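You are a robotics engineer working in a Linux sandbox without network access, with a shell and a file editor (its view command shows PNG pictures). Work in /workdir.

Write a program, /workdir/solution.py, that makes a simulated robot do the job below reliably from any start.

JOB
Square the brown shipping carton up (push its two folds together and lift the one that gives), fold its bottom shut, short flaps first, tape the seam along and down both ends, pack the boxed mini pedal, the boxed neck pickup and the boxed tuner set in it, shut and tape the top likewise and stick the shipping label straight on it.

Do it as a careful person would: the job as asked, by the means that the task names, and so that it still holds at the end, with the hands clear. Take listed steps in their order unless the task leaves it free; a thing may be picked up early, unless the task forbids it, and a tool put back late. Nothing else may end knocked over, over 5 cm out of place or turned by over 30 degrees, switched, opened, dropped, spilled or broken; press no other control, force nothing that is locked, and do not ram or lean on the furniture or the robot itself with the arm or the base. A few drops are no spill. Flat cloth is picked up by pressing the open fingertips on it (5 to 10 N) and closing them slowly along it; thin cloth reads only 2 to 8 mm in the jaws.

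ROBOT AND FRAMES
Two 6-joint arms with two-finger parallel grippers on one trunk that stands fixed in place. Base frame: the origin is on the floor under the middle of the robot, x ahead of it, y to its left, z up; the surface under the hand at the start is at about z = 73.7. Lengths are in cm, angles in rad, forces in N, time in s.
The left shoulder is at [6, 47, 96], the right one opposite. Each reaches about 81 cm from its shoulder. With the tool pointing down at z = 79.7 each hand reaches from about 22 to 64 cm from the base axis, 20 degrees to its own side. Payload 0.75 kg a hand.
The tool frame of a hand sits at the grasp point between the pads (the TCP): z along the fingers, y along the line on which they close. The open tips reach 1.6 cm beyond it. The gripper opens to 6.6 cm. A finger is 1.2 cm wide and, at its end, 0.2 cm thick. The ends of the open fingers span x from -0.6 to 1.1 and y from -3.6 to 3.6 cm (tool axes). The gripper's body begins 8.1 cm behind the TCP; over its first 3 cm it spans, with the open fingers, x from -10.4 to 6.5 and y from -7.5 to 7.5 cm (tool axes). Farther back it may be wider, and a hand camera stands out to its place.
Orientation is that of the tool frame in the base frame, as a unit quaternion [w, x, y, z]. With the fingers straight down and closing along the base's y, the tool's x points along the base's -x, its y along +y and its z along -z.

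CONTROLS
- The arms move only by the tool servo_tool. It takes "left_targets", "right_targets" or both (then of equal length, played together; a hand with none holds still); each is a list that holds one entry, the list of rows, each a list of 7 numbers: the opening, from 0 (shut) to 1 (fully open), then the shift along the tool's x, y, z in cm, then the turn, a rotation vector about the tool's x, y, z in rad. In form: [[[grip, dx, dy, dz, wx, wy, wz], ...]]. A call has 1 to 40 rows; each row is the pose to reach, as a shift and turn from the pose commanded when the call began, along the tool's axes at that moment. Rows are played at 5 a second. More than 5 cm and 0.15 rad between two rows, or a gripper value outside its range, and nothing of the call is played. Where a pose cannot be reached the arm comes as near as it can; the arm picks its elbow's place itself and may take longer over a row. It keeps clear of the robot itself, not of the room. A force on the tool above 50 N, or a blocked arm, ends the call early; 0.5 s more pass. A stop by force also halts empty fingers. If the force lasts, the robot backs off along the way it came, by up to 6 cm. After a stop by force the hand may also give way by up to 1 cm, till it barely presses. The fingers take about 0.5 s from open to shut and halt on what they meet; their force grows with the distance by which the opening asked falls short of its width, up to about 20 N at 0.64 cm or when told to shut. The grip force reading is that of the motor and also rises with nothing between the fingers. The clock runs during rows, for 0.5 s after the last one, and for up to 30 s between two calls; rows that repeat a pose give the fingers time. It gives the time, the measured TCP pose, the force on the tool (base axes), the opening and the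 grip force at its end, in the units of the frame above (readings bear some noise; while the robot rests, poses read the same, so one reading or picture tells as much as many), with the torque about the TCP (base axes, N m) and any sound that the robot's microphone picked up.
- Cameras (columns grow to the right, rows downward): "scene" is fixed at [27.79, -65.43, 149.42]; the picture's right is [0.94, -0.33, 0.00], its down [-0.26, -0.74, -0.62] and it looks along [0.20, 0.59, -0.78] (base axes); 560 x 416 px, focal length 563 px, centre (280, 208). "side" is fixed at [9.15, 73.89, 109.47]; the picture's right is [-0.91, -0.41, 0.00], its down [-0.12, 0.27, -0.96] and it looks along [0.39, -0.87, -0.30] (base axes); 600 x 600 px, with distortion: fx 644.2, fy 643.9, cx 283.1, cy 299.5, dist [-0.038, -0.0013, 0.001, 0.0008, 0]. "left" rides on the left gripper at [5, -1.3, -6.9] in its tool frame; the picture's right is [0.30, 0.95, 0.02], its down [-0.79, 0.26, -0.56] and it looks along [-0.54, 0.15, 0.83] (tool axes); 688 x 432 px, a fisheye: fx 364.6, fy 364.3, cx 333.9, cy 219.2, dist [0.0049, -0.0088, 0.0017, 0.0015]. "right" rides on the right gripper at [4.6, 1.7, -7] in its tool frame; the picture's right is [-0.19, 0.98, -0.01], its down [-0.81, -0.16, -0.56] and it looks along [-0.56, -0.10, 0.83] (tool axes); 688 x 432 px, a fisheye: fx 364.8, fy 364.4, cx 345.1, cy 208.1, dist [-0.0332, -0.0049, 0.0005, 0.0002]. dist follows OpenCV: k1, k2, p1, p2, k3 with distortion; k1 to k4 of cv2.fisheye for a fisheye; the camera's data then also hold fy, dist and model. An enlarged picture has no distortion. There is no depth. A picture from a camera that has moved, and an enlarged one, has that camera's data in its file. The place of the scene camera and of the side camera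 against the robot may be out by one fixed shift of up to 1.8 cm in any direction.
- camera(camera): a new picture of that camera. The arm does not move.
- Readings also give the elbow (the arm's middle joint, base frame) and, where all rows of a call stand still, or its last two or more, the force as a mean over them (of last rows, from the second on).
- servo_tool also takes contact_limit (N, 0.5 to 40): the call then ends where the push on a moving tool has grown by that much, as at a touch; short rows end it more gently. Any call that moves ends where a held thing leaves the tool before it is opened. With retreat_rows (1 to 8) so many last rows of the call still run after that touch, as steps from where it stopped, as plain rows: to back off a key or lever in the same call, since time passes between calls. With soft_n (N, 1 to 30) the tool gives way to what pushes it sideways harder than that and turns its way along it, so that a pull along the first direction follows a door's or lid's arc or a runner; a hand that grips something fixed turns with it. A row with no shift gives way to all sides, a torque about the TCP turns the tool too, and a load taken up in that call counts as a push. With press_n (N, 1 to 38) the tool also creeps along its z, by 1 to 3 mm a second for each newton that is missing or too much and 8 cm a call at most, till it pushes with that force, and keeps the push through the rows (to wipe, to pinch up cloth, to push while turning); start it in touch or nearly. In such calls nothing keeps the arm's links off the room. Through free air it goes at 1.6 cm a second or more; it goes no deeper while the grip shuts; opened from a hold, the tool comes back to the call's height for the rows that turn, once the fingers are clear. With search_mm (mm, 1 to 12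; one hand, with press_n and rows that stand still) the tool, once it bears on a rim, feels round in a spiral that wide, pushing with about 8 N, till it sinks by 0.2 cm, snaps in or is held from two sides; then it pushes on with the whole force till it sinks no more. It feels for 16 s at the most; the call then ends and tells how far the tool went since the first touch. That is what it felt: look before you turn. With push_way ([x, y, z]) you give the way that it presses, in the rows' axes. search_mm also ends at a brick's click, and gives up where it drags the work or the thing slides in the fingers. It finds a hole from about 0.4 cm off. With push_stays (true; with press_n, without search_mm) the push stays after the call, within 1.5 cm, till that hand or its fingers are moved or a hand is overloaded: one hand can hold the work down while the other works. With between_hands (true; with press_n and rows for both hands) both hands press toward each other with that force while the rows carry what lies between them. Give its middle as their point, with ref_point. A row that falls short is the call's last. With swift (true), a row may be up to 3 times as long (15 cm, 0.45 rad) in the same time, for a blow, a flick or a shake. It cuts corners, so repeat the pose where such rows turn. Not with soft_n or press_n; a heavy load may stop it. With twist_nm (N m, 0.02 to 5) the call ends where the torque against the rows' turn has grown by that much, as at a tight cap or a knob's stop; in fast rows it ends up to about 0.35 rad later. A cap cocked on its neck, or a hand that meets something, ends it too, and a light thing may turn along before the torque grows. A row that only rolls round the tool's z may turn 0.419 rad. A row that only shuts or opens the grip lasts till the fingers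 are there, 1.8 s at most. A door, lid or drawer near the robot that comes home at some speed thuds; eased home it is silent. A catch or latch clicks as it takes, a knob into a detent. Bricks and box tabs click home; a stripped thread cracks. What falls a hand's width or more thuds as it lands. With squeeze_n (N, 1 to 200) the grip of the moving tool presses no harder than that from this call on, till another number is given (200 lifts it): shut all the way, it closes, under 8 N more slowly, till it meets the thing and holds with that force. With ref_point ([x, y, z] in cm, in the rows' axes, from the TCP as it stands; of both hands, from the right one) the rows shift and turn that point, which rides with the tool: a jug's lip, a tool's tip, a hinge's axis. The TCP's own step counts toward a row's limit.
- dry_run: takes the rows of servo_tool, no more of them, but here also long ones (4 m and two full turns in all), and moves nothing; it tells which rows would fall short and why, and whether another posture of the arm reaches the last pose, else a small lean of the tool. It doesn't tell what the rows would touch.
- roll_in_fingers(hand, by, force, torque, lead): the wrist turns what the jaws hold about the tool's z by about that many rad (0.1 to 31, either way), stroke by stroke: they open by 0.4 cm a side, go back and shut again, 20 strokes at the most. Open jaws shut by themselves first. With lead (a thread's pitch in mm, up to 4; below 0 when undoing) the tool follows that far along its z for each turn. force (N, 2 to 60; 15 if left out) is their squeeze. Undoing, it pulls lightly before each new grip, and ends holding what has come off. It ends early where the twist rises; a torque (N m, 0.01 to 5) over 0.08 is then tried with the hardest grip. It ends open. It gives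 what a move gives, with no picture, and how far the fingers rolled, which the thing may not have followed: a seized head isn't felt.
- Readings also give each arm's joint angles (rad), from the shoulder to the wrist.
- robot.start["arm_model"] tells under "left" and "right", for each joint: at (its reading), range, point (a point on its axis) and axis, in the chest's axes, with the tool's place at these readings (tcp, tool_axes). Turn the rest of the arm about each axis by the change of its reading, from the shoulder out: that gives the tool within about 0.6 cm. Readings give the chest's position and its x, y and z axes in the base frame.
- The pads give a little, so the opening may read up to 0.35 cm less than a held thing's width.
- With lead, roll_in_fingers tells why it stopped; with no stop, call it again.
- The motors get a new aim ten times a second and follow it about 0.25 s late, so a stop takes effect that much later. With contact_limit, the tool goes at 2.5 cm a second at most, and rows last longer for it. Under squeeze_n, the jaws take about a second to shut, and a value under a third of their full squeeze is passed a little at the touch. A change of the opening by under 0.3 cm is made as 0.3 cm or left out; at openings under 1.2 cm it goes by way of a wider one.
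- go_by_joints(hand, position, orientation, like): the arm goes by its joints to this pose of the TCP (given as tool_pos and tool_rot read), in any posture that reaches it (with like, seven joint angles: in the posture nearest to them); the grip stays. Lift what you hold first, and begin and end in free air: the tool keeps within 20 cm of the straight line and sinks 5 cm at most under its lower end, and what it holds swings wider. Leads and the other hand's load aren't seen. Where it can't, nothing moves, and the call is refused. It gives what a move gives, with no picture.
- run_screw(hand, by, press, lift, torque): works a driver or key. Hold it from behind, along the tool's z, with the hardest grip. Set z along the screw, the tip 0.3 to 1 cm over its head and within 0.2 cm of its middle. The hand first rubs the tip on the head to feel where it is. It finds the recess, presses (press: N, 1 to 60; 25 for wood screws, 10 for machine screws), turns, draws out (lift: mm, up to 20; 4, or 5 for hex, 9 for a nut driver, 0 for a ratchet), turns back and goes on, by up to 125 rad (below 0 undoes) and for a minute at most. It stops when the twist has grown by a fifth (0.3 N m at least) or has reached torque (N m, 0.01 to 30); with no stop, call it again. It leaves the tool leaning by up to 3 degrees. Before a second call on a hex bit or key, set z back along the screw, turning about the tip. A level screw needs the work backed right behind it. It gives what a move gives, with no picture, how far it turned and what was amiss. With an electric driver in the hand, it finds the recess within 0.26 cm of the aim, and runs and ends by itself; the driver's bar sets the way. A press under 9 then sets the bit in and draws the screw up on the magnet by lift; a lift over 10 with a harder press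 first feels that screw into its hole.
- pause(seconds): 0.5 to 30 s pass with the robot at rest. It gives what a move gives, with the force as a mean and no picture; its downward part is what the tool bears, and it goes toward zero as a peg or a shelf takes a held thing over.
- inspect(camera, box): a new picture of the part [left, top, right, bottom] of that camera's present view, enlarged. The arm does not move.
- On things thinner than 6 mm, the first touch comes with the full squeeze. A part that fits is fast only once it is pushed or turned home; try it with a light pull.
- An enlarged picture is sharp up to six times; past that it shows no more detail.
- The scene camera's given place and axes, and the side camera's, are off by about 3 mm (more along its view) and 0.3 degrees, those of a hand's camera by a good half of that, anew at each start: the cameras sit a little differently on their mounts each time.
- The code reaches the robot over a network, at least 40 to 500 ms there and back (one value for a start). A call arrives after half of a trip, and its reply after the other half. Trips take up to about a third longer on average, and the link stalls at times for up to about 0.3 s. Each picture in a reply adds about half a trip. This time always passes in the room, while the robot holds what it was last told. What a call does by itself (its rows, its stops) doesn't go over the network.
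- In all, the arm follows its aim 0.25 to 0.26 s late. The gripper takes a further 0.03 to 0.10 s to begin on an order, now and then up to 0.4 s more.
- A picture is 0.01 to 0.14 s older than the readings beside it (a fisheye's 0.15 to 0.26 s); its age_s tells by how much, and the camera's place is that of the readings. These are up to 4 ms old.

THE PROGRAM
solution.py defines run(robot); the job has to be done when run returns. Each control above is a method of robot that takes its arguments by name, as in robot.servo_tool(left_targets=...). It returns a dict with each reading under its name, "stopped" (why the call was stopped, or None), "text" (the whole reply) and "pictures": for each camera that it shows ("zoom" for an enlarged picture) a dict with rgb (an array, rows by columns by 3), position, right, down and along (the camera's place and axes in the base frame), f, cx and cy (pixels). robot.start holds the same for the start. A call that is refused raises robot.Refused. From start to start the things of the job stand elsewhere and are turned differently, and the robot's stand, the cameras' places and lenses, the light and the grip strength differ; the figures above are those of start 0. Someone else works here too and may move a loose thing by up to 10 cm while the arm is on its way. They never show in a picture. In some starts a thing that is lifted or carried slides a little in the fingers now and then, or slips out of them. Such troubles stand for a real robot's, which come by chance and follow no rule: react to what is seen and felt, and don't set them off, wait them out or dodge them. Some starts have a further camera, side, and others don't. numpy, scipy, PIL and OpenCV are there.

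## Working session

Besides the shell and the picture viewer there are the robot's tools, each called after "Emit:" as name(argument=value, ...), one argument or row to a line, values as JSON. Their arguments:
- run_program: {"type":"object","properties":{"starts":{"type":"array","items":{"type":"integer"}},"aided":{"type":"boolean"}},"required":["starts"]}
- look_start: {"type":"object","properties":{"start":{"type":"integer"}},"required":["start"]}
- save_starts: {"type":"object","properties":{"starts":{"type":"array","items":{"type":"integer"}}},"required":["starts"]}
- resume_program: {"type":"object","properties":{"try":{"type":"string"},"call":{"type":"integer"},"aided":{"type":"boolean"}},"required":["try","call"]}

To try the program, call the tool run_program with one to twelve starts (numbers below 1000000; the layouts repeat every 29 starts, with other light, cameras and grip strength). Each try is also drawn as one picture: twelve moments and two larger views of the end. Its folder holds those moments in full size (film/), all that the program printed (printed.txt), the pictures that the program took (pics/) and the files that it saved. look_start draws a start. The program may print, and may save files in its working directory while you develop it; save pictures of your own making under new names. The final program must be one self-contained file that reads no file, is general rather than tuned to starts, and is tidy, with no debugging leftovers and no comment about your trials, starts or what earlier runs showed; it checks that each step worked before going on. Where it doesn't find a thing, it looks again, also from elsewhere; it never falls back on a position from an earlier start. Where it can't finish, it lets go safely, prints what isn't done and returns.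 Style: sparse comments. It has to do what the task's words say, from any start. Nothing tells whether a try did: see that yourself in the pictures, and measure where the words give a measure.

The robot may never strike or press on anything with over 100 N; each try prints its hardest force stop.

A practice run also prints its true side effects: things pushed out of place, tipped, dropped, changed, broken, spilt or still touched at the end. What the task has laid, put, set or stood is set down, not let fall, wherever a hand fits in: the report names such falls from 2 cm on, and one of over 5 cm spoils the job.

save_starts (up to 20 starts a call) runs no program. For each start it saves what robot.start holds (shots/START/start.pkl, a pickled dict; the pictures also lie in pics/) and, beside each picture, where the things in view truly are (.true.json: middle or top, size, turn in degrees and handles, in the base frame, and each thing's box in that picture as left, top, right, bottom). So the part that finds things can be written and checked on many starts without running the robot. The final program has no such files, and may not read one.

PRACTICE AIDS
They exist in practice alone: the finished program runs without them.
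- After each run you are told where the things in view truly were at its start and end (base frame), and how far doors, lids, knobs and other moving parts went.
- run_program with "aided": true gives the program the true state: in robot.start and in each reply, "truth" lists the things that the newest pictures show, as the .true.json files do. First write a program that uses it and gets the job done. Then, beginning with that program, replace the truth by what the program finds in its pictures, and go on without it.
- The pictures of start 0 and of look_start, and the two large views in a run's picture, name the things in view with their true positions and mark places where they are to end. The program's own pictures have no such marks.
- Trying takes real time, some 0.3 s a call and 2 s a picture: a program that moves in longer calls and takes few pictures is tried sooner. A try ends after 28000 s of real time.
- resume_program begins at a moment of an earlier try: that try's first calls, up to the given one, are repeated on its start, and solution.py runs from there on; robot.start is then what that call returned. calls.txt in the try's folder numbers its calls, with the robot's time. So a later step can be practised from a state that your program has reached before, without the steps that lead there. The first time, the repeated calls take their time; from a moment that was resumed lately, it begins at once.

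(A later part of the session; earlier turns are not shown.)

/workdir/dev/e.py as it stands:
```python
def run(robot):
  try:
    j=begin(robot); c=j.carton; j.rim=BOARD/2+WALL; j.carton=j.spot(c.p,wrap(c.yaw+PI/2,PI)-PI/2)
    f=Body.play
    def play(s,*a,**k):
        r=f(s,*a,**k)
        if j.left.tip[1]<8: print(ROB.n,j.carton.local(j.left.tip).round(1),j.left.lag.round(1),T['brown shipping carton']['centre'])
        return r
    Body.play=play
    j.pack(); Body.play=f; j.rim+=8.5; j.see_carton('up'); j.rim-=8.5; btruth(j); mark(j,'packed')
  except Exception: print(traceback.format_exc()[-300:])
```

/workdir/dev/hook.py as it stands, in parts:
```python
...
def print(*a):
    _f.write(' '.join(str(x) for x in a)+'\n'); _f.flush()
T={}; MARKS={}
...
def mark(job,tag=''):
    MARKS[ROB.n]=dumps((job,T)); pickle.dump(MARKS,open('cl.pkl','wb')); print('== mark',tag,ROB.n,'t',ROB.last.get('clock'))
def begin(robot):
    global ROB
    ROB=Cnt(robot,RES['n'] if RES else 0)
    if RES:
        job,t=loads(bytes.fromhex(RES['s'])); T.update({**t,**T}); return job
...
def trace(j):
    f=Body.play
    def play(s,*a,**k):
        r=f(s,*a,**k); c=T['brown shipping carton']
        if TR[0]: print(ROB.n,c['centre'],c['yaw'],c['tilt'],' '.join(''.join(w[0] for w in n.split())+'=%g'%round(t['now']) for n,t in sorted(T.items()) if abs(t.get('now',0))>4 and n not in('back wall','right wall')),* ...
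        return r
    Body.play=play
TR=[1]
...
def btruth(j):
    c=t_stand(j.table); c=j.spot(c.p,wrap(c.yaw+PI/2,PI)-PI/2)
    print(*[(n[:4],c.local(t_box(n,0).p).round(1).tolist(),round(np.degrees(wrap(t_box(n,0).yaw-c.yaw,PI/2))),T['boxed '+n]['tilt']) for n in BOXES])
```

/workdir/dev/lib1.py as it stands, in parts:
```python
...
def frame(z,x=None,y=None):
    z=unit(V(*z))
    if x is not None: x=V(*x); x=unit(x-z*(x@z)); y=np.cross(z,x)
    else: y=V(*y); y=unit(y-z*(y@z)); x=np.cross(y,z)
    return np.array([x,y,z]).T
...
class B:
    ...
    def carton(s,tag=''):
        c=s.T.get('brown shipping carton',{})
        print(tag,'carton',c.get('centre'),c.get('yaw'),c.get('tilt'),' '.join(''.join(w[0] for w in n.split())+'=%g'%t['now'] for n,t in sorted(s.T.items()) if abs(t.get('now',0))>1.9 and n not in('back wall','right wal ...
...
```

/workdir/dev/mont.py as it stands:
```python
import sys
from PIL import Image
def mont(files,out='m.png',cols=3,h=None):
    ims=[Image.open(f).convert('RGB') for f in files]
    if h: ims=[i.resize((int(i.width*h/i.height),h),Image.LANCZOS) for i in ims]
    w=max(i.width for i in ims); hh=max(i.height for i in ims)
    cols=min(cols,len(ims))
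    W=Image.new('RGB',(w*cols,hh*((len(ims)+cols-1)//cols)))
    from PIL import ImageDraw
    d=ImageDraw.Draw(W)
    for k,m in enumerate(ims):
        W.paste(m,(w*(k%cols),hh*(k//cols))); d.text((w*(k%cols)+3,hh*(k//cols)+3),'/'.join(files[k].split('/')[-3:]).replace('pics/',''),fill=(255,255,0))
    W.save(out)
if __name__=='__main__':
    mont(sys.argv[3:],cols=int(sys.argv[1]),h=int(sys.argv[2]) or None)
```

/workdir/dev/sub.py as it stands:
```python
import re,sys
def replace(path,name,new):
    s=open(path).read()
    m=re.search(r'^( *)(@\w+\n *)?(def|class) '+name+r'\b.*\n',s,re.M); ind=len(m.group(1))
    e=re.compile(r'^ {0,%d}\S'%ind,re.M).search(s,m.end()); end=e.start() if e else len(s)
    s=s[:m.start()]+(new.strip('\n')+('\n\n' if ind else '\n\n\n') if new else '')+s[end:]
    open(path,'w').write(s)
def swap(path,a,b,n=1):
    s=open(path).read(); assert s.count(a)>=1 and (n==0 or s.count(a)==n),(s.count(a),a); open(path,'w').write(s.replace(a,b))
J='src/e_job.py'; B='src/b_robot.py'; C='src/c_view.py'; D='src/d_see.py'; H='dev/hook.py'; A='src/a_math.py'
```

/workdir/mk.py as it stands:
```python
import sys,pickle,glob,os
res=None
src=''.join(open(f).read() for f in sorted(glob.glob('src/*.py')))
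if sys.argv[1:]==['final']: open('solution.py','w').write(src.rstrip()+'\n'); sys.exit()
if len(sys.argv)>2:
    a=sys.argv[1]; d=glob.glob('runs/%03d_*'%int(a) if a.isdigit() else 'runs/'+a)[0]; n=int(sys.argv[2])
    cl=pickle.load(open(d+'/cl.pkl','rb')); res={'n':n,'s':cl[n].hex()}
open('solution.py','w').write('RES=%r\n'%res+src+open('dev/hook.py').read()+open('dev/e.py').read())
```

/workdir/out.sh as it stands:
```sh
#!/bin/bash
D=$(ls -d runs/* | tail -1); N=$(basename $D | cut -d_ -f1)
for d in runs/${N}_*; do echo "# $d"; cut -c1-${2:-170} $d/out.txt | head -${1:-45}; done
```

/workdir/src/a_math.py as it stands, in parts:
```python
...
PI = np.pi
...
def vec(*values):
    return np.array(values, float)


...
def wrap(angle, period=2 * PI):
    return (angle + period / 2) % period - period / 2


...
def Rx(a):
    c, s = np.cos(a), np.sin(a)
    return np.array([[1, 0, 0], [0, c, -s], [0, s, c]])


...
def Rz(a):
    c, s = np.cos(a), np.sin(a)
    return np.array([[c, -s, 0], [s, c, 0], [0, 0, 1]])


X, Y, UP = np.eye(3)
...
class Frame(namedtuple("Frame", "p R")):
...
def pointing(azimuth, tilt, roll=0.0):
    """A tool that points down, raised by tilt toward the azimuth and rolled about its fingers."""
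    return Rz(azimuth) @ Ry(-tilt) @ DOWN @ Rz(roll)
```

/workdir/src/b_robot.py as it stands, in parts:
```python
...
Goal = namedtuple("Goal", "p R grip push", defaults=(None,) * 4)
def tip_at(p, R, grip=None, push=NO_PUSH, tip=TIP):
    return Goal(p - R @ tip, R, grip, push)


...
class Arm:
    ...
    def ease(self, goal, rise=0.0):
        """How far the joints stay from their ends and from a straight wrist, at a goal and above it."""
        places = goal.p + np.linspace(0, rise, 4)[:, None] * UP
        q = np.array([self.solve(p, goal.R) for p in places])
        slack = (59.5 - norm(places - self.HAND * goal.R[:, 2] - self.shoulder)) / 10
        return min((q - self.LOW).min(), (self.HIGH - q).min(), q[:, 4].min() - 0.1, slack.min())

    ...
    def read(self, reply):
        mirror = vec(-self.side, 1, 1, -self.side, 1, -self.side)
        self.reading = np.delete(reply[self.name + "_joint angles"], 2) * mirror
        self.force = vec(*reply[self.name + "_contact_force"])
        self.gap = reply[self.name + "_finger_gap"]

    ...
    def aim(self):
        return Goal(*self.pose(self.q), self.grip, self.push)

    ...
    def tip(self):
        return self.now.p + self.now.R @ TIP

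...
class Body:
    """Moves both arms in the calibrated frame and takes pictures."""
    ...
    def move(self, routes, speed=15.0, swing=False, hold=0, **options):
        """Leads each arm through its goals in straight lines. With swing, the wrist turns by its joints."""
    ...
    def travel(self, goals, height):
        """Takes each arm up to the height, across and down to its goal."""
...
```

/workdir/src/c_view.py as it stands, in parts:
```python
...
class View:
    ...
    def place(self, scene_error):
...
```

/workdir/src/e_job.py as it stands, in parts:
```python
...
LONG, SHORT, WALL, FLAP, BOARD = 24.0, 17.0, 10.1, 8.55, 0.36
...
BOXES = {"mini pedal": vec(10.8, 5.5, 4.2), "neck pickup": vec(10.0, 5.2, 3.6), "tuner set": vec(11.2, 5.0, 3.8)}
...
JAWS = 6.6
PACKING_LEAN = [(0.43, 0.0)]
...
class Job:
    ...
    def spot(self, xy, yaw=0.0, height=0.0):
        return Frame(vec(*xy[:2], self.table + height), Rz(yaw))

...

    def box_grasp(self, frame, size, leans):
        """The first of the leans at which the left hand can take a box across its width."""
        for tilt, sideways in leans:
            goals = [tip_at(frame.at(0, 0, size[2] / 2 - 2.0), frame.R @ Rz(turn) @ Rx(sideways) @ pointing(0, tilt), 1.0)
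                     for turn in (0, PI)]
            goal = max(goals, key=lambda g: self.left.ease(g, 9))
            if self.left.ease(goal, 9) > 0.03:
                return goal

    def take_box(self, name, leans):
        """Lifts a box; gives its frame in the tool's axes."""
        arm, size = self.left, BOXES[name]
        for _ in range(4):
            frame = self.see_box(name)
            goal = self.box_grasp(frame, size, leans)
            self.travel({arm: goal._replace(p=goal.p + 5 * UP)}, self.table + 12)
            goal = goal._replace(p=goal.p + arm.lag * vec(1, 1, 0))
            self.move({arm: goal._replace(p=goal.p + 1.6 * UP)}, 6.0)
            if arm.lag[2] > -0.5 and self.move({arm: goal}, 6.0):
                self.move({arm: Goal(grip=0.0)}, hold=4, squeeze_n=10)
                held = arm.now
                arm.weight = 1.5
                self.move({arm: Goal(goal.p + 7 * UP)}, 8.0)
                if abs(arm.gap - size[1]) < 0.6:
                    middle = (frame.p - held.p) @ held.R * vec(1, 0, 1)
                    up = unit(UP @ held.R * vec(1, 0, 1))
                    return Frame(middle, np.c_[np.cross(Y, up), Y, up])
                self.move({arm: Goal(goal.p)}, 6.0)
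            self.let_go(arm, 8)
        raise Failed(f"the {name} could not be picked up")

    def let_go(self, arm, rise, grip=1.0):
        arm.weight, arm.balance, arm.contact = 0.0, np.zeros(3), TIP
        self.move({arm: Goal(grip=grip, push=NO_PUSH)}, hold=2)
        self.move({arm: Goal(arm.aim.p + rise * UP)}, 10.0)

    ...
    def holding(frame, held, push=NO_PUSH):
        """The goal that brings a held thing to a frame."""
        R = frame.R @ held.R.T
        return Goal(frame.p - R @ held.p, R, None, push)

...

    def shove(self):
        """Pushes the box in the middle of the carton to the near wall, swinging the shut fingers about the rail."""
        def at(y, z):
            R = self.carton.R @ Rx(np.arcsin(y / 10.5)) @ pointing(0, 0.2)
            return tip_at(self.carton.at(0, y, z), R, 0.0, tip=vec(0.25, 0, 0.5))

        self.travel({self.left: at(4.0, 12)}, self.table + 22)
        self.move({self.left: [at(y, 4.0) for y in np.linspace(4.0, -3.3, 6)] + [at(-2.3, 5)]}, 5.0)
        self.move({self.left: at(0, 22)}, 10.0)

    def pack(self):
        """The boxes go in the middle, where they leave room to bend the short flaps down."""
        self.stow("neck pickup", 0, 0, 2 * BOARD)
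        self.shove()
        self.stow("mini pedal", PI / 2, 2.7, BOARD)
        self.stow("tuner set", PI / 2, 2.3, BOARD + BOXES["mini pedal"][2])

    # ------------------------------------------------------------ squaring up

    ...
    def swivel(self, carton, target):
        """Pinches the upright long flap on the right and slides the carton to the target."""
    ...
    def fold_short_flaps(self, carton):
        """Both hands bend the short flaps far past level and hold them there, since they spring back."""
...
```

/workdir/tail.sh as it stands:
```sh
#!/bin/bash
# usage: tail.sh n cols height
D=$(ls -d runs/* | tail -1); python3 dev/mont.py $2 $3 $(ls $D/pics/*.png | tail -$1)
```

Emit:
resume_program(
  try="066_start14",
  call=299,
  aided=true,
)

```text
start 14: the program ran to its end; ended at 725 s after 76 calls; force stops 0; side effects: none; picture: runs/067_start14/film.png
truly, at the start (base frame, cm): brown shipping carton middle [44.8, -11.0, 74.2], turned -71.0 degrees; boxed mini pedal middle [30.3, 27.1, 76.1], turned 102.0 degrees; brown shipping carton inside top [40.6, -12.4, 82.8], turned -71.0 degrees; boxed neck pickup middle [41.3, 17.6, 75.8], turned -89.0 degrees; boxed tuner set middle [31.8, 7.5, 75.9], turned -101.0 degrees; shipping label middle [51.9, 20.9, 81.5], turned -85.0 degrees; brown shipping carton left bottom flap middle [35.2, -10.5, 74.9], turned to 0.0 degrees (shut 90.0, open 0.0); brown shipping carton front bottom flap middle [35.9, -14.0, 74.2], turned to 0.0 degrees (shut 90.0, open 0.0); brown shipping carton left wall middle [43.7, -7.7, 74.9], turned to 2.0 degrees (shut 90.0, open 0.0); brown shipping carton back bottom flap middle [41.3, -30.1, 75.2], turned to 0.0 degrees (shut 90.0,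 open 0.0); label feeder middle [54.5, 21.2, 77.7], turned -85.0 degrees; brown shipping carton back wall middle [50.2, -27.1, 75.2], turned to 178.0 degrees (shut 90.0, open 0.0); brown shipping carton left top flap middle [52.2, -4.8, 74.9], turned to 0.0 degrees (shut 90.0, open 0.0); brown shipping carton right bottom flap middle [42.8, -33.3, 74.5], turned to -0.0 degrees (shut 90.0, open 0.0); brown shipping carton front top flap middle [53.7, -8.0, 74.2], turned to 0.0 degrees (shut 90.0, open 0.0); power plug middle [38.9, 39.2, 74.6], turned -126.0 degrees
truly, at the end (base frame, cm): brown shipping carton middle [29.2, -2.0, 79.2], turned 90.0 degrees; boxed mini pedal middle [40.5, -1.5, 78.4], turned 1.0 degrees; brown shipping carton inside top [37.9, -2.0, 74.8], turned 90.0 degrees; boxed neck pickup middle [32.4, -1.8, 76.5], turned 95.0 degrees; boxed tuner set middle [40.5, -1.7, 82.7], turned 180.0 degrees; shipping label middle [51.9, 20.9, 81.5], turned -85.0 degrees; brown shipping carton left top flap middle [38.0, -13.8, 88.2], turned to 1.1 degrees (shut 90.0, open 0.0); brown shipping carton right top flap middle [37.9, 9.4, 88.1], turned to 14.8 degrees (shut 90.0, open 0.0); brown shipping carton front top flap middle [29.2, -2.0, 88.6], turned to -0.8 degrees (shut 90.0, open 0.0); brown shipping carton back top flap middle [46.6, -1.3, 88.6], turned to 0.0 degrees (shut 90.0, open 0.0); brown shipping carton left wall middle [38.0, -13.8, 79.2], turned to 87.8 degrees (shut 90.0, open 0.0); brown shipping carton right wall middle [37.8, 10.5, 79.2], turned to 87.8 degrees (shut 90.0, open 0.0); brown shipping carton left bottom flap middle [37.8, -9.5, 74.6], turned to 89.9 degrees (shut 90.0, open 0.0); brown shipping carton right bottom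 flap middle [38.0, 6.2, 74.6], turned to 89.9 degrees (shut 90.0, open 0.0); brown shipping carton back wall middle [46.6, -1.3, 79.2], turned to 92.2 degrees (shut 90.0, open 0.0); brown shipping carton front bottom flap middle [33.5, -2.0, 74.2], turned to 90.1 degrees (shut 90.0, open 0.0)
truly, parts that move: brown shipping carton left bottom flap turns from 90 (shut) to 0 (open) degrees: 0 at the start, 0 to 90 on the way, 89.9 at the end; brown shipping carton front bottom flap turns from 90 (shut) to 0 (open) degrees: 0 at the start, 0 to 90.2 on the way, 90.1 at the end; brown shipping carton left wall turns from 90 (shut) to 0 (open) degrees: 2 at the start, 2 to 87.8 on the way, 87.8 at the end; brown shipping carton back bottom flap turns from 90 (shut) to 0 (open) degrees: 0 at the start, 0 to 90.2 on the way, 90.2 at the end; brown shipping carton back wall turns from 90 (shut) to 0 (open) degrees: 178 at the start, 92.2 to 178 on the way, 92.2 at the end; brown shipping carton left top flap turns from 90 (shut) to 0 (open) degrees: 0 at the start, 0 to 1.1 on the way, 1.1 at the end; brown shipping carton right bottom flap turns from 90 (shut) to 0 (open) degrees: -0 at the start, -0 to 90 on the way, 89.9 at the end; brown shipping carton front top flap turns from 90 (shut) to 0 (open) degrees: 0 at the start, -0.9 to 1.2 on the way, -0.8 at the end
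```

```bash
cd /workdir && ./out.sh 50 200; ./tail.sh 6 3 300
```

```text
# runs/067_start14
309 [-0.2  0.  23.1] [-0.  -0.1 -0.4] [29.5, -2.1, 79.2]
310 [-0.2  0.  23.1] [-0.  -0.1 -0.3] [29.5, -2.1, 79.2]
311 [-0.2  0.  23.1] [-0.  -0.1 -0.3] [29.5, -2.1, 79.2]
load {'name': 'boxed neck pickup', 'centre': [38.6, -1.7, 97.2], 'size': [10.0, 5.2, 3.6], 'yaw': 91.0, 'tilt': 1, 'foot_top_z': [95.3, 99.1]} [-0.21  0.36  1.56]
314 [-0.1 -0.3  7.5] [-0.1  0.1 -0.6] [29.5, -2.1, 79.2]
315 [-0.2 -0.5  2.8] [ 0.   0.1 -0.4] [29.5, -2.1, 79.2]
316 [-0.3 -0.5  2.5] [ 0.1  0.  -0.1] [29.5, -2.1, 79.2]
317 [-0.2 -0.5 22.3] [0.1 0.1 0.4] [29.5, -2.1, 79.2]
318 [ 0.3  4.4 10.8] [ 0.  -0.1  0.2] [29.5, -2.1, 79.2]
319 [ 0.4 -2.6  3.7] [ 0.1 -0.1  0.3] [29.2, -2.0, 79.2]
320 [ 0.3  0.1 21.1] [-0.1 -0.2 -0.1] [29.2, -2.0, 79.2]
330 [-0.1  1.4 23.7] [ 0.  -0.1 -0.5] [29.2, -2.0, 79.2]
331 [-0.1  1.4 23.5] [ 0.  -0.1 -0.3] [29.2, -2.0, 79.2]
332 [-0.1  1.4 23.5] [ 0.  -0.1 -0.3] [29.2, -2.0, 79.2]
load {'name': 'boxed mini pedal', 'centre': [40.0, -1.7, 97.3], 'size': [10.8, 5.5, 4.2], 'yaw': 0.0, 'tilt': 1, 'foot_top_z': [95.2, 99.5]} [-0.3  -0.08  1.91]
335 [0.1 2.3 7.4] [-0.   0.1 -0.2] [29.2, -2.0, 79.2]
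336 [-0.   2.7  4.3] [-0.4  0.2 -1.6] [29.2, -2.0, 79.2]
337 [-0.2  2.4  2.8] [-0.1 -0.  -0.2] [29.2, -2.0, 79.2]
338 [-0.3  2.1 23.4] [ 0.1 -0.1 -0.2] [29.2, -2.0, 79.2]
  STOP 346 stopped in row 4 (left hand): the held thing left the tool; the commanded pose is now the measured one
361 [ 0.1  1.3 23.2] [ 0.   0.  -0.5] [29.2, -2.0, 79.2]
362 [-0.   1.3 23. ] [ 0.  -0.  -0.3] [29.2, -2.0, 79.2]
363 [-0.   1.3 23. ] [ 0.  -0.  -0.3] [29.2, -2.0, 79.2]
load {'name': 'boxed tuner set', 'centre': [38.4, -1.7, 95.9], 'size': [11.2, 5.0, 3.8], 'yaw': -180.0, 'tilt': 46, 'foot_top_z': [90.6, 101.3]} [ 1.18 -0.06  2.29]
366 [ 0.1  3.1 12.2] [-0.   0.1 -0.1] [29.2, -2.0, 79.2]
367 [0.4 3.1 9.2] [-0.1  0.5 -1.6] [29.2, -2.0, 79.2]
368 [-0.1  3.3  7.8] [-0.3  0.1 -0.2] [29.2, -2.0, 79.2]
369 [-0.1  3.  24.2] [-0.   0.1 -0.2] [29.2, -2.0, 79.2]
  CLIP 369 left 0.4 [-1.09  0.87  0.31  0.39  1.74 -0.99]
up carton [29.2, -2.0, 79.2] 90.0 90 bbf=90 fbf=90 lbf=90 lw=88 rbf=90 rtf=15
('mini', [-0.1, 2.6, 4.4], 1, 22) ('neck', [0.1, -5.5, 2.5], 5, 0) ('tune', [0.1, 2.6, 8.7], 0, 22)
== mark packed 375 t 722.7
```

View /workdir/m.png

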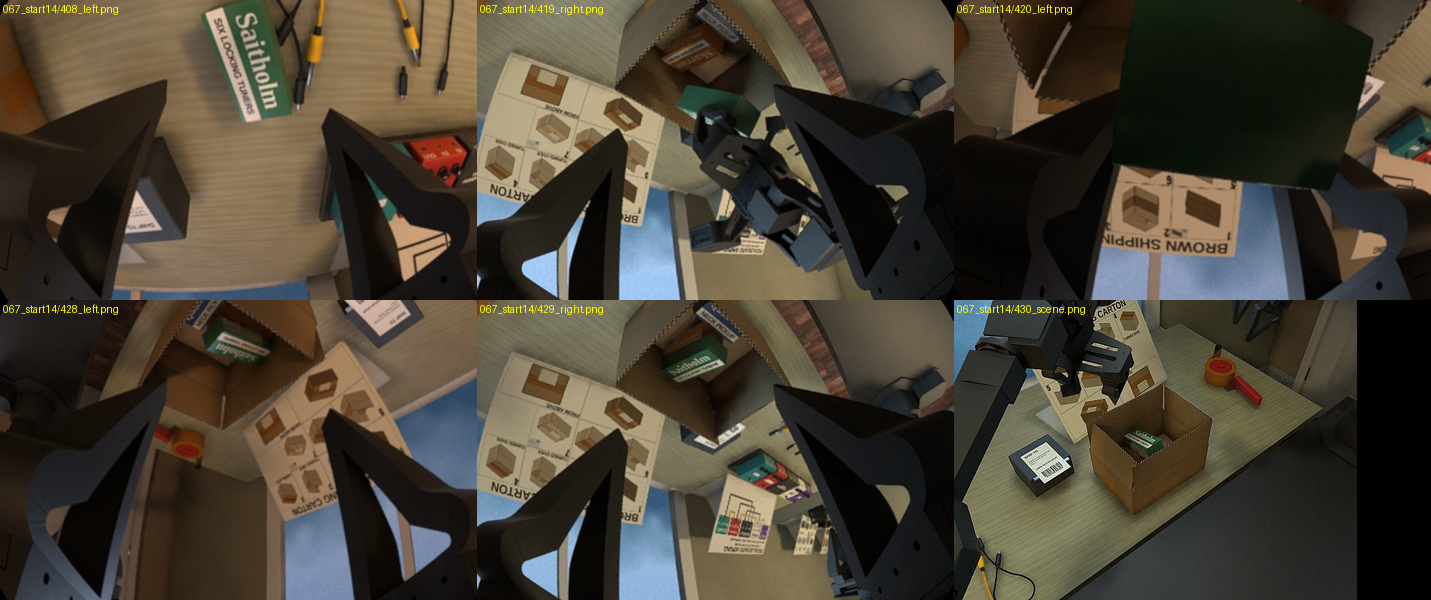

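```bash
cd /workdir && python3 - <<'E'
exec(open('dev/sub.py').read())
replace(J,'box_grasp','''
    def box_grasp(self, frame, size, leans):
        """The first of the leans at which the left hand can take a box across its width."""
        for tilt, sideways in leans:
            goals = [tip_at(frame.p + R @ vec(-0.5, 0, size[2] / 2 - 2.4), R @ Rx(sideways) @ pointing(0, tilt), 1.0)
                     for R in (frame.R, frame.R @ Rz(PI))]
            goal = max(goals, key=lambda g: self.left.ease(g, 9))
            if self.left.ease(goal, 9) > 0.03:
                return goal
''')
replace(J,'stow','''
    def stow(self, name, turn, route):
        """Takes a box into the carton; the route gives its middle's distance across the carton, and its height."""
        arm, trim = self.left, np.zeros(3)
        held = self.take_box(name, PACKING_LEAN)

        def at(y, z, x=0.0):
            return self.holding(Frame(self.carton.at(x, y, z) + trim, self.carton.R @ turn), held)

        self.travel({arm: at(*route[0], -24)}, self.table + 20)
        self.move({arm: at(*route[0])})
        self.carton, held = self.see_load(name)
        self.move({arm: [at(*step) for step in route[:3]]}, 8.0)
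        trim = arm.lag
        self.move({arm: [at(*step) for step in route[3:]]}, 4.0)
        arm.weight = 0.0
        self.move({arm: Goal(grip=min(1.0, (BOXES[name][1] + 1) / JAWS))}, hold=2)
        self.move({arm: [Goal(arm.aim.p + 3 * self.carton.R @ turn @ UP), at(route[2][0], 23)]}, 8.0)
''')
replace(J,'shove','''
    def shove(self):
        """Pushes the first box up against the near wall; the hand leans, so that its wide part stays in the middle."""
        R = self.carton.R @ Rx(-0.29) @ pointing(0, 0.2)
        route = [tip_at(self.carton.at(0, y, z), R, 0.0, tip=vec(0.25, 0, 1.6))
                 for y, z in ((-3, 8), (-1.9, 5.5), (-1.9, 3), (-3.7, 3), (-2.7, 3.5), (-3, 22))]
        self.travel({self.left: route[0]}, self.table + 22)
        self.move({self.left: route}, 6.0)
''')
replace(J,'pack','''
    def pack(self):
        """The boxes go in the middle, where they leave room to bend the short flaps down."""
        self.stow("neck pickup", Rx(-0.4), [(-4, 24), (-4, 15), (-4, 9), (-4.5, 6), (-4.5, 3.4)])
        self.shove()
        self.stow("mini pedal", Rz(PI / 2), [(1.5, 23), (1.5, 19), (2.7, 15), (2.7, 8), (3.7, 7.5), (3.2, 7.5), (3.2, 2.4)])
        self.stow("tuner set", Rz(PI / 2), [(1.5, 23), (1.5, 19), (2.3, 15), (2.3, 6.4)])
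''')
swap('dev/e.py',"T['brown shipping carton']['centre'])","T['brown shipping carton']['centre'],*[(n[0],T['boxed '+n]['centre'],T['boxed '+n]['yaw'],T['boxed '+n]['tilt']) for n in BOXES if T['boxed '+n]['centre'][1]<5])")
swap('dev/e.py',"if j.left.tip[1]<8:","if j.left.tip[1]<8 and j.left in a[0]:")
E
python3 mk.py 66 299
```

```text
(no output)
```

Emit:
resume_program(
  try="066_start14",
  call=299,
  aided=true,
)

```text
start 14: the program ran to its end; ended at 701 s after 58 calls; force stops 0; side effects: ship box right top is still touched; ship tuners was dropped, not set down; boxed tuner set was let fall 7 cm into its place; picture: runs/068_start14/film.png
truly, at the start (base frame, cm): brown shipping carton middle [44.8, -11.0, 74.2], turned -71.0 degrees; boxed mini pedal middle [30.3, 27.1, 76.1], turned 102.0 degrees; brown shipping carton inside top [40.6, -12.4, 82.8], turned -71.0 degrees; boxed neck pickup middle [41.3, 17.6, 75.8], turned -89.0 degrees; boxed tuner set middle [31.8, 7.5, 75.9], turned -101.0 degrees; shipping label middle [51.9, 20.9, 81.5], turned -85.0 degrees; brown shipping carton left bottom flap middle [35.2, -10.5, 74.9], turned to 0.0 degrees (shut 90.0, open 0.0); brown shipping carton front bottom flap middle [35.9, -14.0, 74.2], turned to 0.0 degrees (shut 90.0, open 0.0); brown shipping carton left wall middle [43.7, -7.7, 74.9], turned to 2.0 degrees (shut 90.0, open 0.0); brown shipping carton back bottom flap middle [41.3, -30.1, 75.2], turned to 0.0 degrees (shut 90.0, open 0.0); label feeder middle [54.5, 21.2, 77.7], turned -85.0 degrees; brown shipping carton back wall middle [50.2, -27.1, 75.2], turned to 178.0 degrees (shut 90.0, open 0.0); brown shipping carton left top flap middle [52.2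, -4.8, 74.9], turned to 0.0 degrees (shut 90.0, open 0.0); brown shipping carton right bottom flap middle [42.8, -33.3, 74.5], turned to -0.0 degrees (shut 90.0, open 0.0); brown shipping carton front top flap middle [53.7, -8.0, 74.2], turned to 0.0 degrees (shut 90.0, open 0.0); power plug middle [38.9, 39.2, 74.6], turned -126.0 degrees
truly, at the end (base frame, cm): brown shipping carton middle [25.9, -25.7, 79.2], turned 80.0 degrees; boxed mini pedal middle [37.5, -27.2, 76.5], turned -9.0 degrees; brown shipping carton inside top [34.5, -27.2, 74.8], turned 80.0 degrees; boxed neck pickup middle [28.8, -25.7, 76.5], turned 81.0 degrees; boxed tuner set middle [38.5, -11.3, 75.9], turned 169.0 degrees; shipping label middle [51.9, 20.9, 81.5], turned -85.0 degrees; brown shipping carton right top flap middle [36.5, -16.3, 88.0], turned to 18.0 degrees (shut 90.0, open 0.0); brown shipping carton right wall middle [36.7, -14.9, 79.2], turned to 87.7 degrees (shut 90.0, open 0.0); brown shipping carton right bottom flap middle [36.1, -19.2, 74.6], turned to 89.9 degrees (shut 90.0, open 0.0); brown shipping carton back top flap middle [43.2, -28.2, 88.6], turned to -1.4 degrees (shut 90.0, open 0.0); brown shipping carton front top flap middle [25.9, -25.7, 88.6], turned to -0.8 degrees (shut 90.0, open 0.0); brown shipping carton back wall middle [43.1, -28.2, 79.2], turned to 92.3 degrees (shut 90.0, open 0.0); brown shipping carton back bottom flap middle [38.9, -27.4, 74.2], turned to 90.1 degrees (shut 90.0, open 0.0); brown shipping carton front bottom flap middle [30.2, -26.5, 74.2], turned to 90.1 degrees (shut 90.0, open 0.0); brown shipping carton left bottom flap middle [33.0, -34.6, 74.6], turned to 89.9 degrees (shut 90.0, open 0.0); brown shipping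 carton left top flap middle [32.4, -38.8, 88.2], turned to 1.1 degrees (shut 90.0, open 0.0)
truly, parts that move: brown shipping carton left bottom flap turns from 90 (shut) to 0 (open) degrees: 0 at the start, 0 to 89.9 on the way, 89.9 at the end; brown shipping carton front bottom flap turns from 90 (shut) to 0 (open) degrees: 0 at the start, 0 to 90.1 on the way, 90.1 at the end; brown shipping carton left wall turns from 90 (shut) to 0 (open) degrees: 2 at the start, 2 to 87.8 on the way, 87.8 at the end; brown shipping carton back bottom flap turns from 90 (shut) to 0 (open) degrees: 0 at the start, 0 to 90.2 on the way, 90.1 at the end; brown shipping carton back wall turns from 90 (shut) to 0 (open) degrees: 178 at the start, 92.2 to 178 on the way, 92.3 at the end; brown shipping carton left top flap turns from 90 (shut) to 0 (open) degrees: 0 at the start, 0 to 1.1 on the way, 1.1 at the end; brown shipping carton right bottom flap turns from 90 (shut) to 0 (open) degrees: -0 at the start, -0 to 89.9 on the way, 89.9 at the end; brown shipping carton front top flap turns from 90 (shut) to 0 (open) degrees: 0 at the start, -0.9 to 0 on the way, -0.8 at the end
```

```bash
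cd /workdir && ./out.sh 50 200
```

```text
# runs/068_start14
310 [-0.6 -4.3 23.8] [ 0.1 -0.  -0.4] [29.5, -2.1, 79.2] ('n', [34.5, -1.8, 98.5], 91.0, 23)
load {'name': 'boxed neck pickup', 'centre': [34.5, -1.8, 98.5], 'size': [10.0, 5.2, 3.6], 'yaw': 91.0, 'tilt': 23, 'foot_top_z': [95.8, 101.2]} [-0.94  0.26  1.1 ]
315 [-0.6 -4.5  8.8] [-0.1 -0.  -0.4] [29.5, -2.1, 79.2] ('n', [34.2, -1.8, 83.4], 91.0, 23)
316 [-0.7 -5.   2.8] [-0.1 -0.  -0.5] [29.5, -2.1, 79.2] ('n', [33.6, -1.7, 77.4], 91.0, 24)
317 [-0.5 -5.   2.7] [-0.2  0.1 -0.5] [29.5, -2.1, 79.2] ('n', [33.2, -1.8, 77.1], 91.0, 13)
318 [-0.7 -4.6 21.4] [-0.  -0.   0.5] [29.5, -2.1, 79.2] ('n', [32.7, -1.7, 76.5], 90.0, 0)
319 [ 0.1 -3.1  8.1] [ 0.1 -0.2 -0. ] [29.5, -2.1, 79.2] ('n', [32.7, -1.7, 76.5], 90.0, 0)
320 [ 0.  -3.1 22. ] [ 0.1 -0.2  0. ] [29.5, -2.1, 79.2] ('n', [32.4, -1.7, 76.5], 92.0, 0)
331 [ 0.   0.8 22.8] [ 0.4  0.  -0.1] [29.5, -2.1, 79.2] ('m', [39.8, -1.9, 97.1], 0.0, 1) ('n', [32.4, -1.7, 76.5], 92.0, 0)
load {'name': 'boxed mini pedal', 'centre': [39.8, -1.9, 97.1], 'size': [10.8, 5.5, 4.2], 'yaw': 0.0, 'tilt': 1, 'foot_top_z': [94.9, 99.3]} [-0.77 -0.03  1.73]
336 [-0.1  1.8 15. ] [ 0.1 -0.1 -0.2] [29.5, -2.1, 79.2] ('m', [40.7, -1.7, 89.2], 1.0, 1) ('n', [32.4, -1.7, 76.5], 92.0, 0)
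337 [-0.   2.6  2.3] [-0.  -0.1 -0.3] [29.7, -2.1, 79.2] ('m', [41.3, -1.7, 76.5], 1.0, 1) ('n', [32.6, -1.7, 76.5], 91.0, 0)
338 [-0.1  2.6  2. ] [ 0.  -0.1  0. ] [29.7, -2.1, 79.2] ('m', [41.3, -1.7, 76.5], 1.0, 0) ('n', [32.6, -1.7, 76.5], 91.0, 0)
339 [-0.   2.  22.1] [ 0.1 -0.1  0.5] [29.7, -2.1, 79.2] ('m', [41.3, -1.7, 76.5], 1.0, 0) ('n', [32.6, -1.7, 76.5], 91.0, 0)
350 [-0.7  1.6 22.6] [-0.6 -0.6 -0.1] [28.6, -12.6, 79.2] ('m', [40.2, -14.2, 76.5], -9.0, 0) ('n', [31.5, -12.7, 76.5], 81.0, 0) ('t', [40.3, -1.1, 95.5], -178.0, 28)
load {'name': 'boxed tuner set', 'centre': [40.3, -1.1, 95.5], 'size': [11.2, 5.0, 3.8], 'yaw': -178.0, 'tilt': 28, 'foot_top_z': [91.1, 99.8]} [-0.05 -0.02  2.85]
  CLIP 354 left 6.9 [-1.2   0.98  0.31  0.37  1.61 -0.97]
355 [-4.9 -0.  16.2] [-0.9 -0.5 -1.2] [26.6, -20.5, 79.2] ('m', [38.0, -22.9, 76.5], -13.0, 0) ('n', [29.5, -20.8, 76.5], 77.0, 0) ('t', [38.8, -8.9, 89.2], 172.0, 15)
  CLIP 355 left 5.8 [-1.21  1.25  0.31  0.38  1.37 -1.07]
356 [-2.9  0.6 10.3] [-1.4 -0.6 -0.5] [26.2, -24.5, 79.2] ('m', [37.7, -26.3, 76.5], -11.0, 0) ('n', [29.1, -24.6, 76.5], 79.0, 0) ('t', [39.0, -11.1, 83.2], 170.0, 18)
357 [-2.5  0.1 10.3] [-0.9 -0.3 -0.5] [25.9, -25.7, 79.2] ('m', [37.5, -27.2, 76.5], -9.0, 0) ('n', [28.8, -25.7, 76.5], 81.0, 0) ('t', [38.5, -11.3, 75.9], 169.0, 0)
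  CLIP 357 left 0.4 [-1.21  1.14  0.31  0.37  1.41 -1.06]
^^^^^^^^^^^^^^^^^^^^^^^^^^^^^^^^^^^
  File "solution.py", line 309, in move
    qs = {a: [a.between(here[a], there[a], u, swing) for u in us] for a in routes}
              ~~~~~~~~~^^^^^^^^^^^^^^^^^^^^^^^^^^^^^
  File "solution.py", line 987, in between
    assert d<7
           ^^^
AssertionError
```

```bash
cd /workdir && cp dev/e.py dev/e_pack.py; cat > dev/e.py <<'E'
def run(robot):
  try:
    j=begin(robot); c=j.carton; j.rim=BOARD/2+WALL; j.carton=j.spot(c.p,wrap(c.yaw+PI/2,PI)-PI/2)
    f=Body.play; N=['tuner set']; SQ=[10]
    def play(s,*a,**k):
        if 'squeeze_n' in k: k['squeeze_n']=SQ[0]
        r=f(s,*a,**k); t=T['boxed '+N[0]]; n=j.left.now
        if j.left.grip==0: print(ROB.n,N[0][:4],j.left.gap,ROB.last['left_finger_force'],t['centre'],t['yaw'],t['tilt'],((vec(*t['centre'])-n.p)@n.R).round(1))
        return r
    Body.play=play
    for N[0],SQ[0],place in (('tuner set',10,(36,16,0)),('tuner set',10,(36,16,0)),('tuner set',200,(36,16,0)),('mini pedal',200,(30,28,-PI/2)),('neck pickup',200,(40,27,-PI/2))):
        held=j.take_box(N[0],PACKING_LEAN); place=j.spot(place,place[2],BOXES[N[0]][2]/2)
        j.travel({j.left: j.holding(place._replace(p=place.p + 2 * UP), held)}, j.table + 15)
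        j.move({j.left: j.holding(place, held)}, 4.0); j.let_go(j.left, 8); j.boxes[N[0]] = place
    Body.play=f; mark(j,'reparked')
  except Exception: print(traceback.format_exc()[-300:])
E
python3 mk.py 66 299
```

```text
(no output)
```

Emit:
resume_program(
  try="066_start14",
  call=299,
  aided=true,
)

```text
start 14: the program ran to its end; ended at 707 s after 71 calls; force stops 3, the hardest at 60 N; side effects: none; picture: runs/069_start14/film.png
truly, at the start (base frame, cm): brown shipping carton middle [44.8, -11.0, 74.2], turned -71.0 degrees; boxed mini pedal middle [30.3, 27.1, 76.1], turned 102.0 degrees; brown shipping carton inside top [40.6, -12.4, 82.8], turned -71.0 degrees; boxed neck pickup middle [41.3, 17.6, 75.8], turned -89.0 degrees; boxed tuner set middle [31.8, 7.5, 75.9], turned -101.0 degrees; shipping label middle [51.9, 20.9, 81.5], turned -85.0 degrees; brown shipping carton left bottom flap middle [35.2, -10.5, 74.9], turned to 0.0 degrees (shut 90.0, open 0.0); brown shipping carton front bottom flap middle [35.9, -14.0, 74.2], turned to 0.0 degrees (shut 90.0, open 0.0); brown shipping carton left wall middle [43.7, -7.7, 74.9], turned to 2.0 degrees (shut 90.0, open 0.0); brown shipping carton back bottom flap middle [41.3, -30.1, 75.2], turned to 0.0 degrees (shut 90.0, open 0.0); label feeder middle [54.5, 21.2, 77.7], turned -85.0 degrees; brown shipping carton back wall middle [50.2, -27.1, 75.2], turned to 178.0 degrees (shut 90.0, open 0.0); brown shipping carton left top flap middle [52.2, -4.8, 74.9], turned to 0.0 degrees (shut 90.0, open 0.0); brown shipping carton right bottom flap middle [42.8, -33.3, 74.5], turned to -0.0 degrees (shut 90.0, open 0.0); brown shipping carton front top flap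 middle [53.7, -8.0, 74.2], turned to 0.0 degrees (shut 90.0, open 0.0); power plug middle [38.9, 39.2, 74.6], turned -126.0 degrees
truly, at the end (base frame, cm): brown shipping carton middle [29.8, -7.3, 79.2], turned 91.0 degrees; boxed mini pedal middle [30.3, 27.9, 76.1], turned -89.0 degrees; brown shipping carton inside top [38.4, -7.1, 74.8], turned 91.0 degrees; boxed neck pickup middle [40.1, 26.9, 75.8], turned 90.0 degrees; boxed tuner set middle [36.0, 16.0, 75.9], turned 180.0 degrees; shipping label middle [51.9, 20.9, 81.5], turned -85.0 degrees; power plug middle [39.1, 39.3, 74.6], turned -129.0 degrees; power lead middle [34.3, 40.7, 74.3]; power plug middle [46.9, 40.8, 74.6], turned -99.0 degrees; label feeder middle [54.5, 21.2, 77.7], turned -85.0 degrees; patch plug middle [41.3, 43.9, 74.7], turned -97.0 degrees; brown shipping carton right wall middle [38.2, 5.5, 79.2], turned to 87.7 degrees (shut 90.0, open 0.0); brown shipping carton right top flap middle [38.2, 4.7, 88.2], turned to 9.7 degrees (shut 90.0, open 0.0); patch lead middle [30.9, 48.7, 74.4]; brown shipping carton left top flap middle [38.7, -18.8, 88.2], turned to 1.0 degrees (shut 90.0, open 0.0); brown shipping carton right bottom flap middle [38.4, 1.1, 74.6], turned to 89.9 degrees (shut 90.0, open 0.0)
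truly, parts that move: brown shipping carton left bottom flap turns from 90 (shut) to 0 (open) degrees: 0 at the start, 0 to 89.9 on the way, 89.9 at the end; brown shipping carton front bottom flap turns from 90 (shut) to 0 (open) degrees: 0 at the start, 0 to 90.1 on the way, 90.1 at the end; brown shipping carton left wall turns from 90 (shut) to 0 (open) degrees: 2 at the start, 2 to 87.8 on the way, 87.8 at the end; brown shipping carton back bottom flap turns from 90 (shut) to 0 (open) degrees: 0 at the start, 0 to 90.2 on the way, 90.2 at the end; brown shipping carton back wall turns from 90 (shut) to 0 (open) degrees: 178 at the start, 92.2 to 178 on the way, 92.3 at the end; brown shipping carton left top flap turns from 90 (shut) to 0 (open) degrees: 0 at the start, 0 to 1.1 on the way, 1 at the end; brown shipping carton right bottom flap turns from 90 (shut) to 0 (open) degrees: -0 at the start, -0 to 89.9 on the way, 89.9 at the end; brown shipping carton front top flap turns from 90 (shut) to 0 (open) degrees: 0 at the start, -0.9 to 1.2 on the way, 1.2 at the end
```

```bash
cd /workdir && ./out.sh 50 200
```

```text
# runs/069_start14
306 tune 5.44 8.3 [40.3, 35.7, 76.4] 1.0 14 [-0.7  0.1  1.5]
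307 tune 5.04 8.6 [41.2, 35.8, 81.0] 4.0 35 [1.1 0.3 2.8]
308 tune 5.04 9.4 [41.3, 35.8, 85.8] 4.0 35 [1.1 0.3 2.7]
  STOP 309 stopped in row 33 (left hand): the force on the tool passed its limit at 60 N (the readings are from after the
310 tune 5.01 10.2 [36.1, 12.8, 82.1] -179.0 34 [0.7 0.  2.9]
  STOP 311 stopped in row 7 (left hand): the force on the tool passed its limit at 50 N (the readings are from after the 
312 tune 5.02 11.3 [36.5, 12.7, 81.9] 179.0 37 [0.9 0.1 3. ]
  STOP 318 stopped in row 11 (left hand): the force on the tool passed its limit at 58 N (the readings are from after the
322 tune 4.97 8.7 [36.1, 12.8, 75.9] 180.0 0 [-0.7 -0.   1.2]
323 tune 4.97 8.2 [36.0, 12.6, 82.7] 180.0 0 [-0.7 -0.1  1.1]
324 tune 4.97 8.5 [36.2, 12.6, 87.7] 180.0 0 [-0.8 -0.   1.2]
325 tune 4.97 8.9 [35.9, 16.0, 78.0] 180.0 0 [-0.7  0.   1.2]
326 tune 4.97 8.7 [36.0, 16.1, 75.9] 180.0 0 [-0.6 -0.   1.2]
336 tune 4.89 32.9 [36.0, 16.1, 75.9] 179.0 0 [-0.8  0.   1.3]
337 tune 4.89 33.1 [36.1, 16.1, 82.6] 180.0 0 [-0.8  0.   1.4]
338 tune 4.89 33.0 [36.2, 16.0, 87.7] 180.0 0 [-0.9  0.   1.4]
339 tune 4.89 32.8 [35.9, 16.0, 77.9] 180.0 0 [-0.9 -0.1  1.3]
340 tune 4.89 32.8 [36.0, 16.1, 75.9] 180.0 0 [-0.8 -0.   1.3]
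350 mini 5.37 33.5 [30.4, 27.1, 76.1] 103.0 0 [-0.6 -0.2  1.6]
351 mini 5.37 32.7 [30.4, 27.0, 83.0] 103.0 0 [-0.6 -0.3  1.6]
352 mini 5.37 33.2 [30.3, 27.1, 87.8] 103.0 0 [-0.6 -0.2  1.6]
353 mini 5.37 32.5 [30.3, 28.0, 78.0] -89.0 1 [-0.7  0.2  1.6]
354 mini 5.37 32.8 [30.2, 27.9, 76.1] -89.0 1 [-0.7  0.1  1.7]
364 neck 5.02 32.8 [40.3, 26.1, 75.8] -90.0 0 [-0.9 -0.2  1.5]
365 neck 5.01 32.7 [40.4, 26.1, 82.5] -90.0 1 [-0.9 -0.3  1.6]
366 neck 5.01 33.0 [40.3, 26.1, 87.9] -90.0 1 [-0.8 -0.3  1.6]
367 neck 5.01 32.9 [40.1, 26.8, 77.9] 90.0 0 [-1.   0.2  1.6]
368 neck 5.01 32.6 [40.1, 26.9, 75.8] 90.0 0 [-1.   0.1  1.6]
== mark reparked 370 t 706.4
```

```bash
cd /workdir && python3 - <<'E'
exec(open('dev/sub.py').read())
swap(J,"squeeze_n=10","squeeze_n=14")
swap(J,"Rx(-0.29) @ pointing(0, 0.2)","Rx(-0.29) @ pointing(0, 0.3)")
E
cat > dev/e.py <<'E'
def run(robot):
  try:
    j=begin(robot); c=j.carton; j.rim=BOARD/2+WALL; j.carton=j.spot(c.p,wrap(c.yaw+PI/2,PI)-PI/2)
    st=Job.stow
    def stow(j,n,*a):
        if n=='tuner set':
            held=j.take_box(n,PACKING_LEAN); place=j.spot((35,26),0,BOXES[n][2]/2+.8)
            j.travel({j.left: j.holding(place._replace(p=place.p + 4 * UP), held)}, j.table + 13)
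            j.move({j.left: j.holding(place, held)}, 4.0); j.let_go(j.left, 8); j.boxes[n] = place
        st(j,n,*a)
    Job.stow=stow
    j.pack(); j.rim+=8.5; c=j.see_carton('packed'); j.rim-=8.5; btruth(j); mark(j,'packed')
    trace(j); j.fold_short_flaps(c); TR[0]=0; c=j.see_carton('half'); btruth(j); mark(j,'short'); TR[0]=1
    j.swivel(j.spot(c.p,wrap(c.yaw+PI/2,PI)-PI/2),j.spot(j.HOME,-.25)); TR[0]=0; c=j.see_carton('half'); btruth(j); mark(j,'swivel')
  except Exception: print(traceback.format_exc()[-300:])
E
python3 mk.py 66 299
```

```text
(no output)
```

Emit:
resume_program(
  try="066_start14",
  call=299,
  aided=true,
)

```text
start 14: the program ran to its end; ended at 820 s after 115 calls; force stops 0; side effects: none; picture: runs/070_start14/film.png
truly, at the start (base frame, cm): brown shipping carton middle [44.8, -11.0, 74.2], turned -71.0 degrees; boxed mini pedal middle [30.3, 27.1, 76.1], turned 102.0 degrees; brown shipping carton inside top [40.6, -12.4, 82.8], turned -71.0 degrees; boxed neck pickup middle [41.3, 17.6, 75.8], turned -89.0 degrees; boxed tuner set middle [31.8, 7.5, 75.9], turned -101.0 degrees; shipping label middle [51.9, 20.9, 81.5], turned -85.0 degrees; brown shipping carton left bottom flap middle [35.2, -10.5, 74.9], turned to 0.0 degrees (shut 90.0, open 0.0); brown shipping carton front bottom flap middle [35.9, -14.0, 74.2], turned to 0.0 degrees (shut 90.0, open 0.0); brown shipping carton left wall middle [43.7, -7.7, 74.9], turned to 2.0 degrees (shut 90.0, open 0.0); brown shipping carton back bottom flap middle [41.3, -30.1, 75.2], turned to 0.0 degrees (shut 90.0, open 0.0); label feeder middle [54.5, 21.2, 77.7], turned -85.0 degrees; brown shipping carton back wall middle [50.2, -27.1,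 75.2], turned to 178.0 degrees (shut 90.0, open 0.0); brown shipping carton left top flap middle [52.2, -4.8, 74.9], turned to 0.0 degrees (shut 90.0, open 0.0); brown shipping carton right bottom flap middle [42.8, -33.3, 74.5], turned to -0.0 degrees (shut 90.0, open 0.0); brown shipping carton front top flap middle [53.7, -8.0, 74.2], turned to 0.0 degrees (shut 90.0, open 0.0); power plug middle [38.9, 39.2, 74.6], turned -126.0 degrees
truly, at the end (base frame, cm): brown shipping carton middle [39.0, -15.1, 79.2], turned 158.0 degrees; boxed mini pedal middle [42.9, -4.1, 76.5], turned 69.0 degrees; boxed neck pickup middle [39.8, -12.3, 76.5], turned 159.0 degrees; boxed tuner set middle [42.7, -4.8, 80.5], turned 69.0 degrees; shipping label middle [51.9, 20.9, 81.5], turned -85.0 degrees; brown shipping carton front top flap middle [39.0, -15.0, 88.6], turned to 0.5 degrees (shut 90.0, open 0.0); brown shipping carton back top flap middle [44.9, 1.4, 88.6], turned to -1.4 degrees (shut 90.0, open 0.0); brown shipping carton right top flap middle [34.7, -3.8, 83.9], turned to 90.2 degrees (shut 90.0, open 0.0); brown shipping carton left top flap middle [49.2, -10.0, 84.0], turned to 89.3 degrees (shut 90.0, open 0.0); brown shipping carton right wall middle [30.6, -2.4, 79.2], turned to 87.8 degrees (shut 90.0, open 0.0); brown shipping carton back wall middle [44.8, 1.3, 79.2], turned to 92.2 degrees (shut 90.0, open 0.0); brown shipping carton front bottom flap middle [40.6, -11.1, 74.2], turned to 90.1 degrees (shut 90.0, open 0.0); brown shipping carton right bottom flap middle [34.7, -3.8, 74.5], turned to 89.8 degrees (shut 90.0, open 0.0); brown shipping carton left wall middle [53.2, -11.4, 79.2], turned to 87.8 degrees (shut 90.0, open 0.0); brown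 shipping carton left bottom flap middle [49.2, -10.0, 74.5], turned to 89.8 degrees (shut 90.0, open 0.0); label feeder middle [54.5, 21.2, 77.7], turned -85.0 degrees
truly, parts that move: brown shipping carton left bottom flap turns from 90 (shut) to 0 (open) degrees: 0 at the start, 0 to 89.9 on the way, 89.8 at the end; brown shipping carton front bottom flap turns from 90 (shut) to 0 (open) degrees: 0 at the start, 0 to 90.1 on the way, 90.1 at the end; brown shipping carton left wall turns from 90 (shut) to 0 (open) degrees: 2 at the start, 2 to 87.8 on the way, 87.8 at the end; brown shipping carton back bottom flap turns from 90 (shut) to 0 (open) degrees: 0 at the start, 0 to 90.2 on the way, 90.1 at the end; brown shipping carton back wall turns from 90 (shut) to 0 (open) degrees: 178 at the start, 92.2 to 178 on the way, 92.2 at the end; brown shipping carton left top flap turns from 90 (shut) to 0 (open) degrees: 0 at the start, 0 to 150.1 on the way, 89.3 at the end; brown shipping carton right bottom flap turns from 90 (shut) to 0 (open) degrees: -0 at the start, -0 to 89.9 on the way, 89.8 at the end; brown shipping carton front top flap turns from 90 (shut) to 0 (open) degrees: 0 at the start, -0.9 to 0.5 on the way, 0.5 at the end
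```

```bash
cd /workdir && ./out.sh 50 200 | grep -v ^load | sed 's/bbf=90 //;s/fbf=90 //;s/lbf=90 //;s/lw=88 rbf=90//'; ./tail.sh 6 3 300
```

```text
# runs/070_start14
  STOP 347 stopped in row 4 (left hand): the held thing left the tool; the commanded pose is now the measured one
packed carton [29.5, -2.1, 79.2] 90.0 90 
('mini', [-0.1, 3.0, 2.5], 1, 0) ('neck', [0.1, -5.8, 2.5], 1, 0) ('tune', [-0.0, 2.3, 6.5], 1, 0)
== mark packed 391 t 766.2
392 [29.5, -2.1, 79.2] 90.0 90  [-0.2 -0.  -0. ] [0.4 0.2 0.2]
393 [29.5, -2.1, 79.2] 90.0 90 ltf=72  rtf=66 [-0.9 -0.6 -0.2] [-0.2  0.8  0.3]
394 [29.5, -2.1, 79.2] 90.0 90 ltf=134  rtf=128 [0.  0.1 0.1] [0.4 0.2 0.4]
395 [29.5, -2.1, 79.2] 90.0 90 ltf=150  rtf=152 [-0.1  0.7 -0.6] [ 0.3 -0.8 -0.6]
396 [29.5, -2.1, 79.2] 90.0 90 ltf=133  rtf=128 [-0.1  0.2 -0.1] [0.4 0.1 0.4]
397 [29.5, -2.1, 79.2] 90.0 90 ltf=89  rtf=90 [-0.2  0.1  0.1] [0.3 0.3 0.3]
half carton [29.5, -2.1, 79.2] 90.0 90 ltf=89  rtf=90
('mini', [-0.1, 3.0, 2.5], 1, 0) ('neck', [0.1, -5.8, 2.5], 1, 0) ('tune', [-0.0, 2.3, 6.5], 1, 0)
== mark short 403 t 795.4
404 [29.5, -2.1, 79.2] 90.0 90 ltf=89  rtf=90 [0. 0. 0.] [0.2 0.5 0.2]
405 [29.5, -2.1, 79.2] 90.0 90 ltf=89  rtf=90 [0. 0. 0.] [0.3 0.4 0.2]
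406 [29.5, -2.1, 79.2] 90.0 90 ltf=89  rtf=90 [0. 0. 0.] [0.2 0.4 0.2]
407 [39.0, -15.1, 79.3] 158.0 90 ltf=89  rtf=90 [0. 0. 0.] [0.1 0.7 0.4]
408 [39.0, -15.1, 79.2] 158.0 90 ltf=89  rtf=90 [0. 0. 0.] [0.1 0.6 0.4]
409 [39.0, -15.1, 79.2] 158.0 90 ltf=89  rtf=90 [0. 0. 0.] [0.1 0.3 0.6]
half carton [39.0, -15.1, 79.2] 158.0 90 ltf=89  rtf=90
('mini', [-0.1, 3.0, 2.5], 1, 0) ('neck', [0.0, -5.8, 2.5], 1, 0) ('tune', [-0.0, 2.2, 6.5], 1, 0)
== mark swivel 414 t 818.4
```

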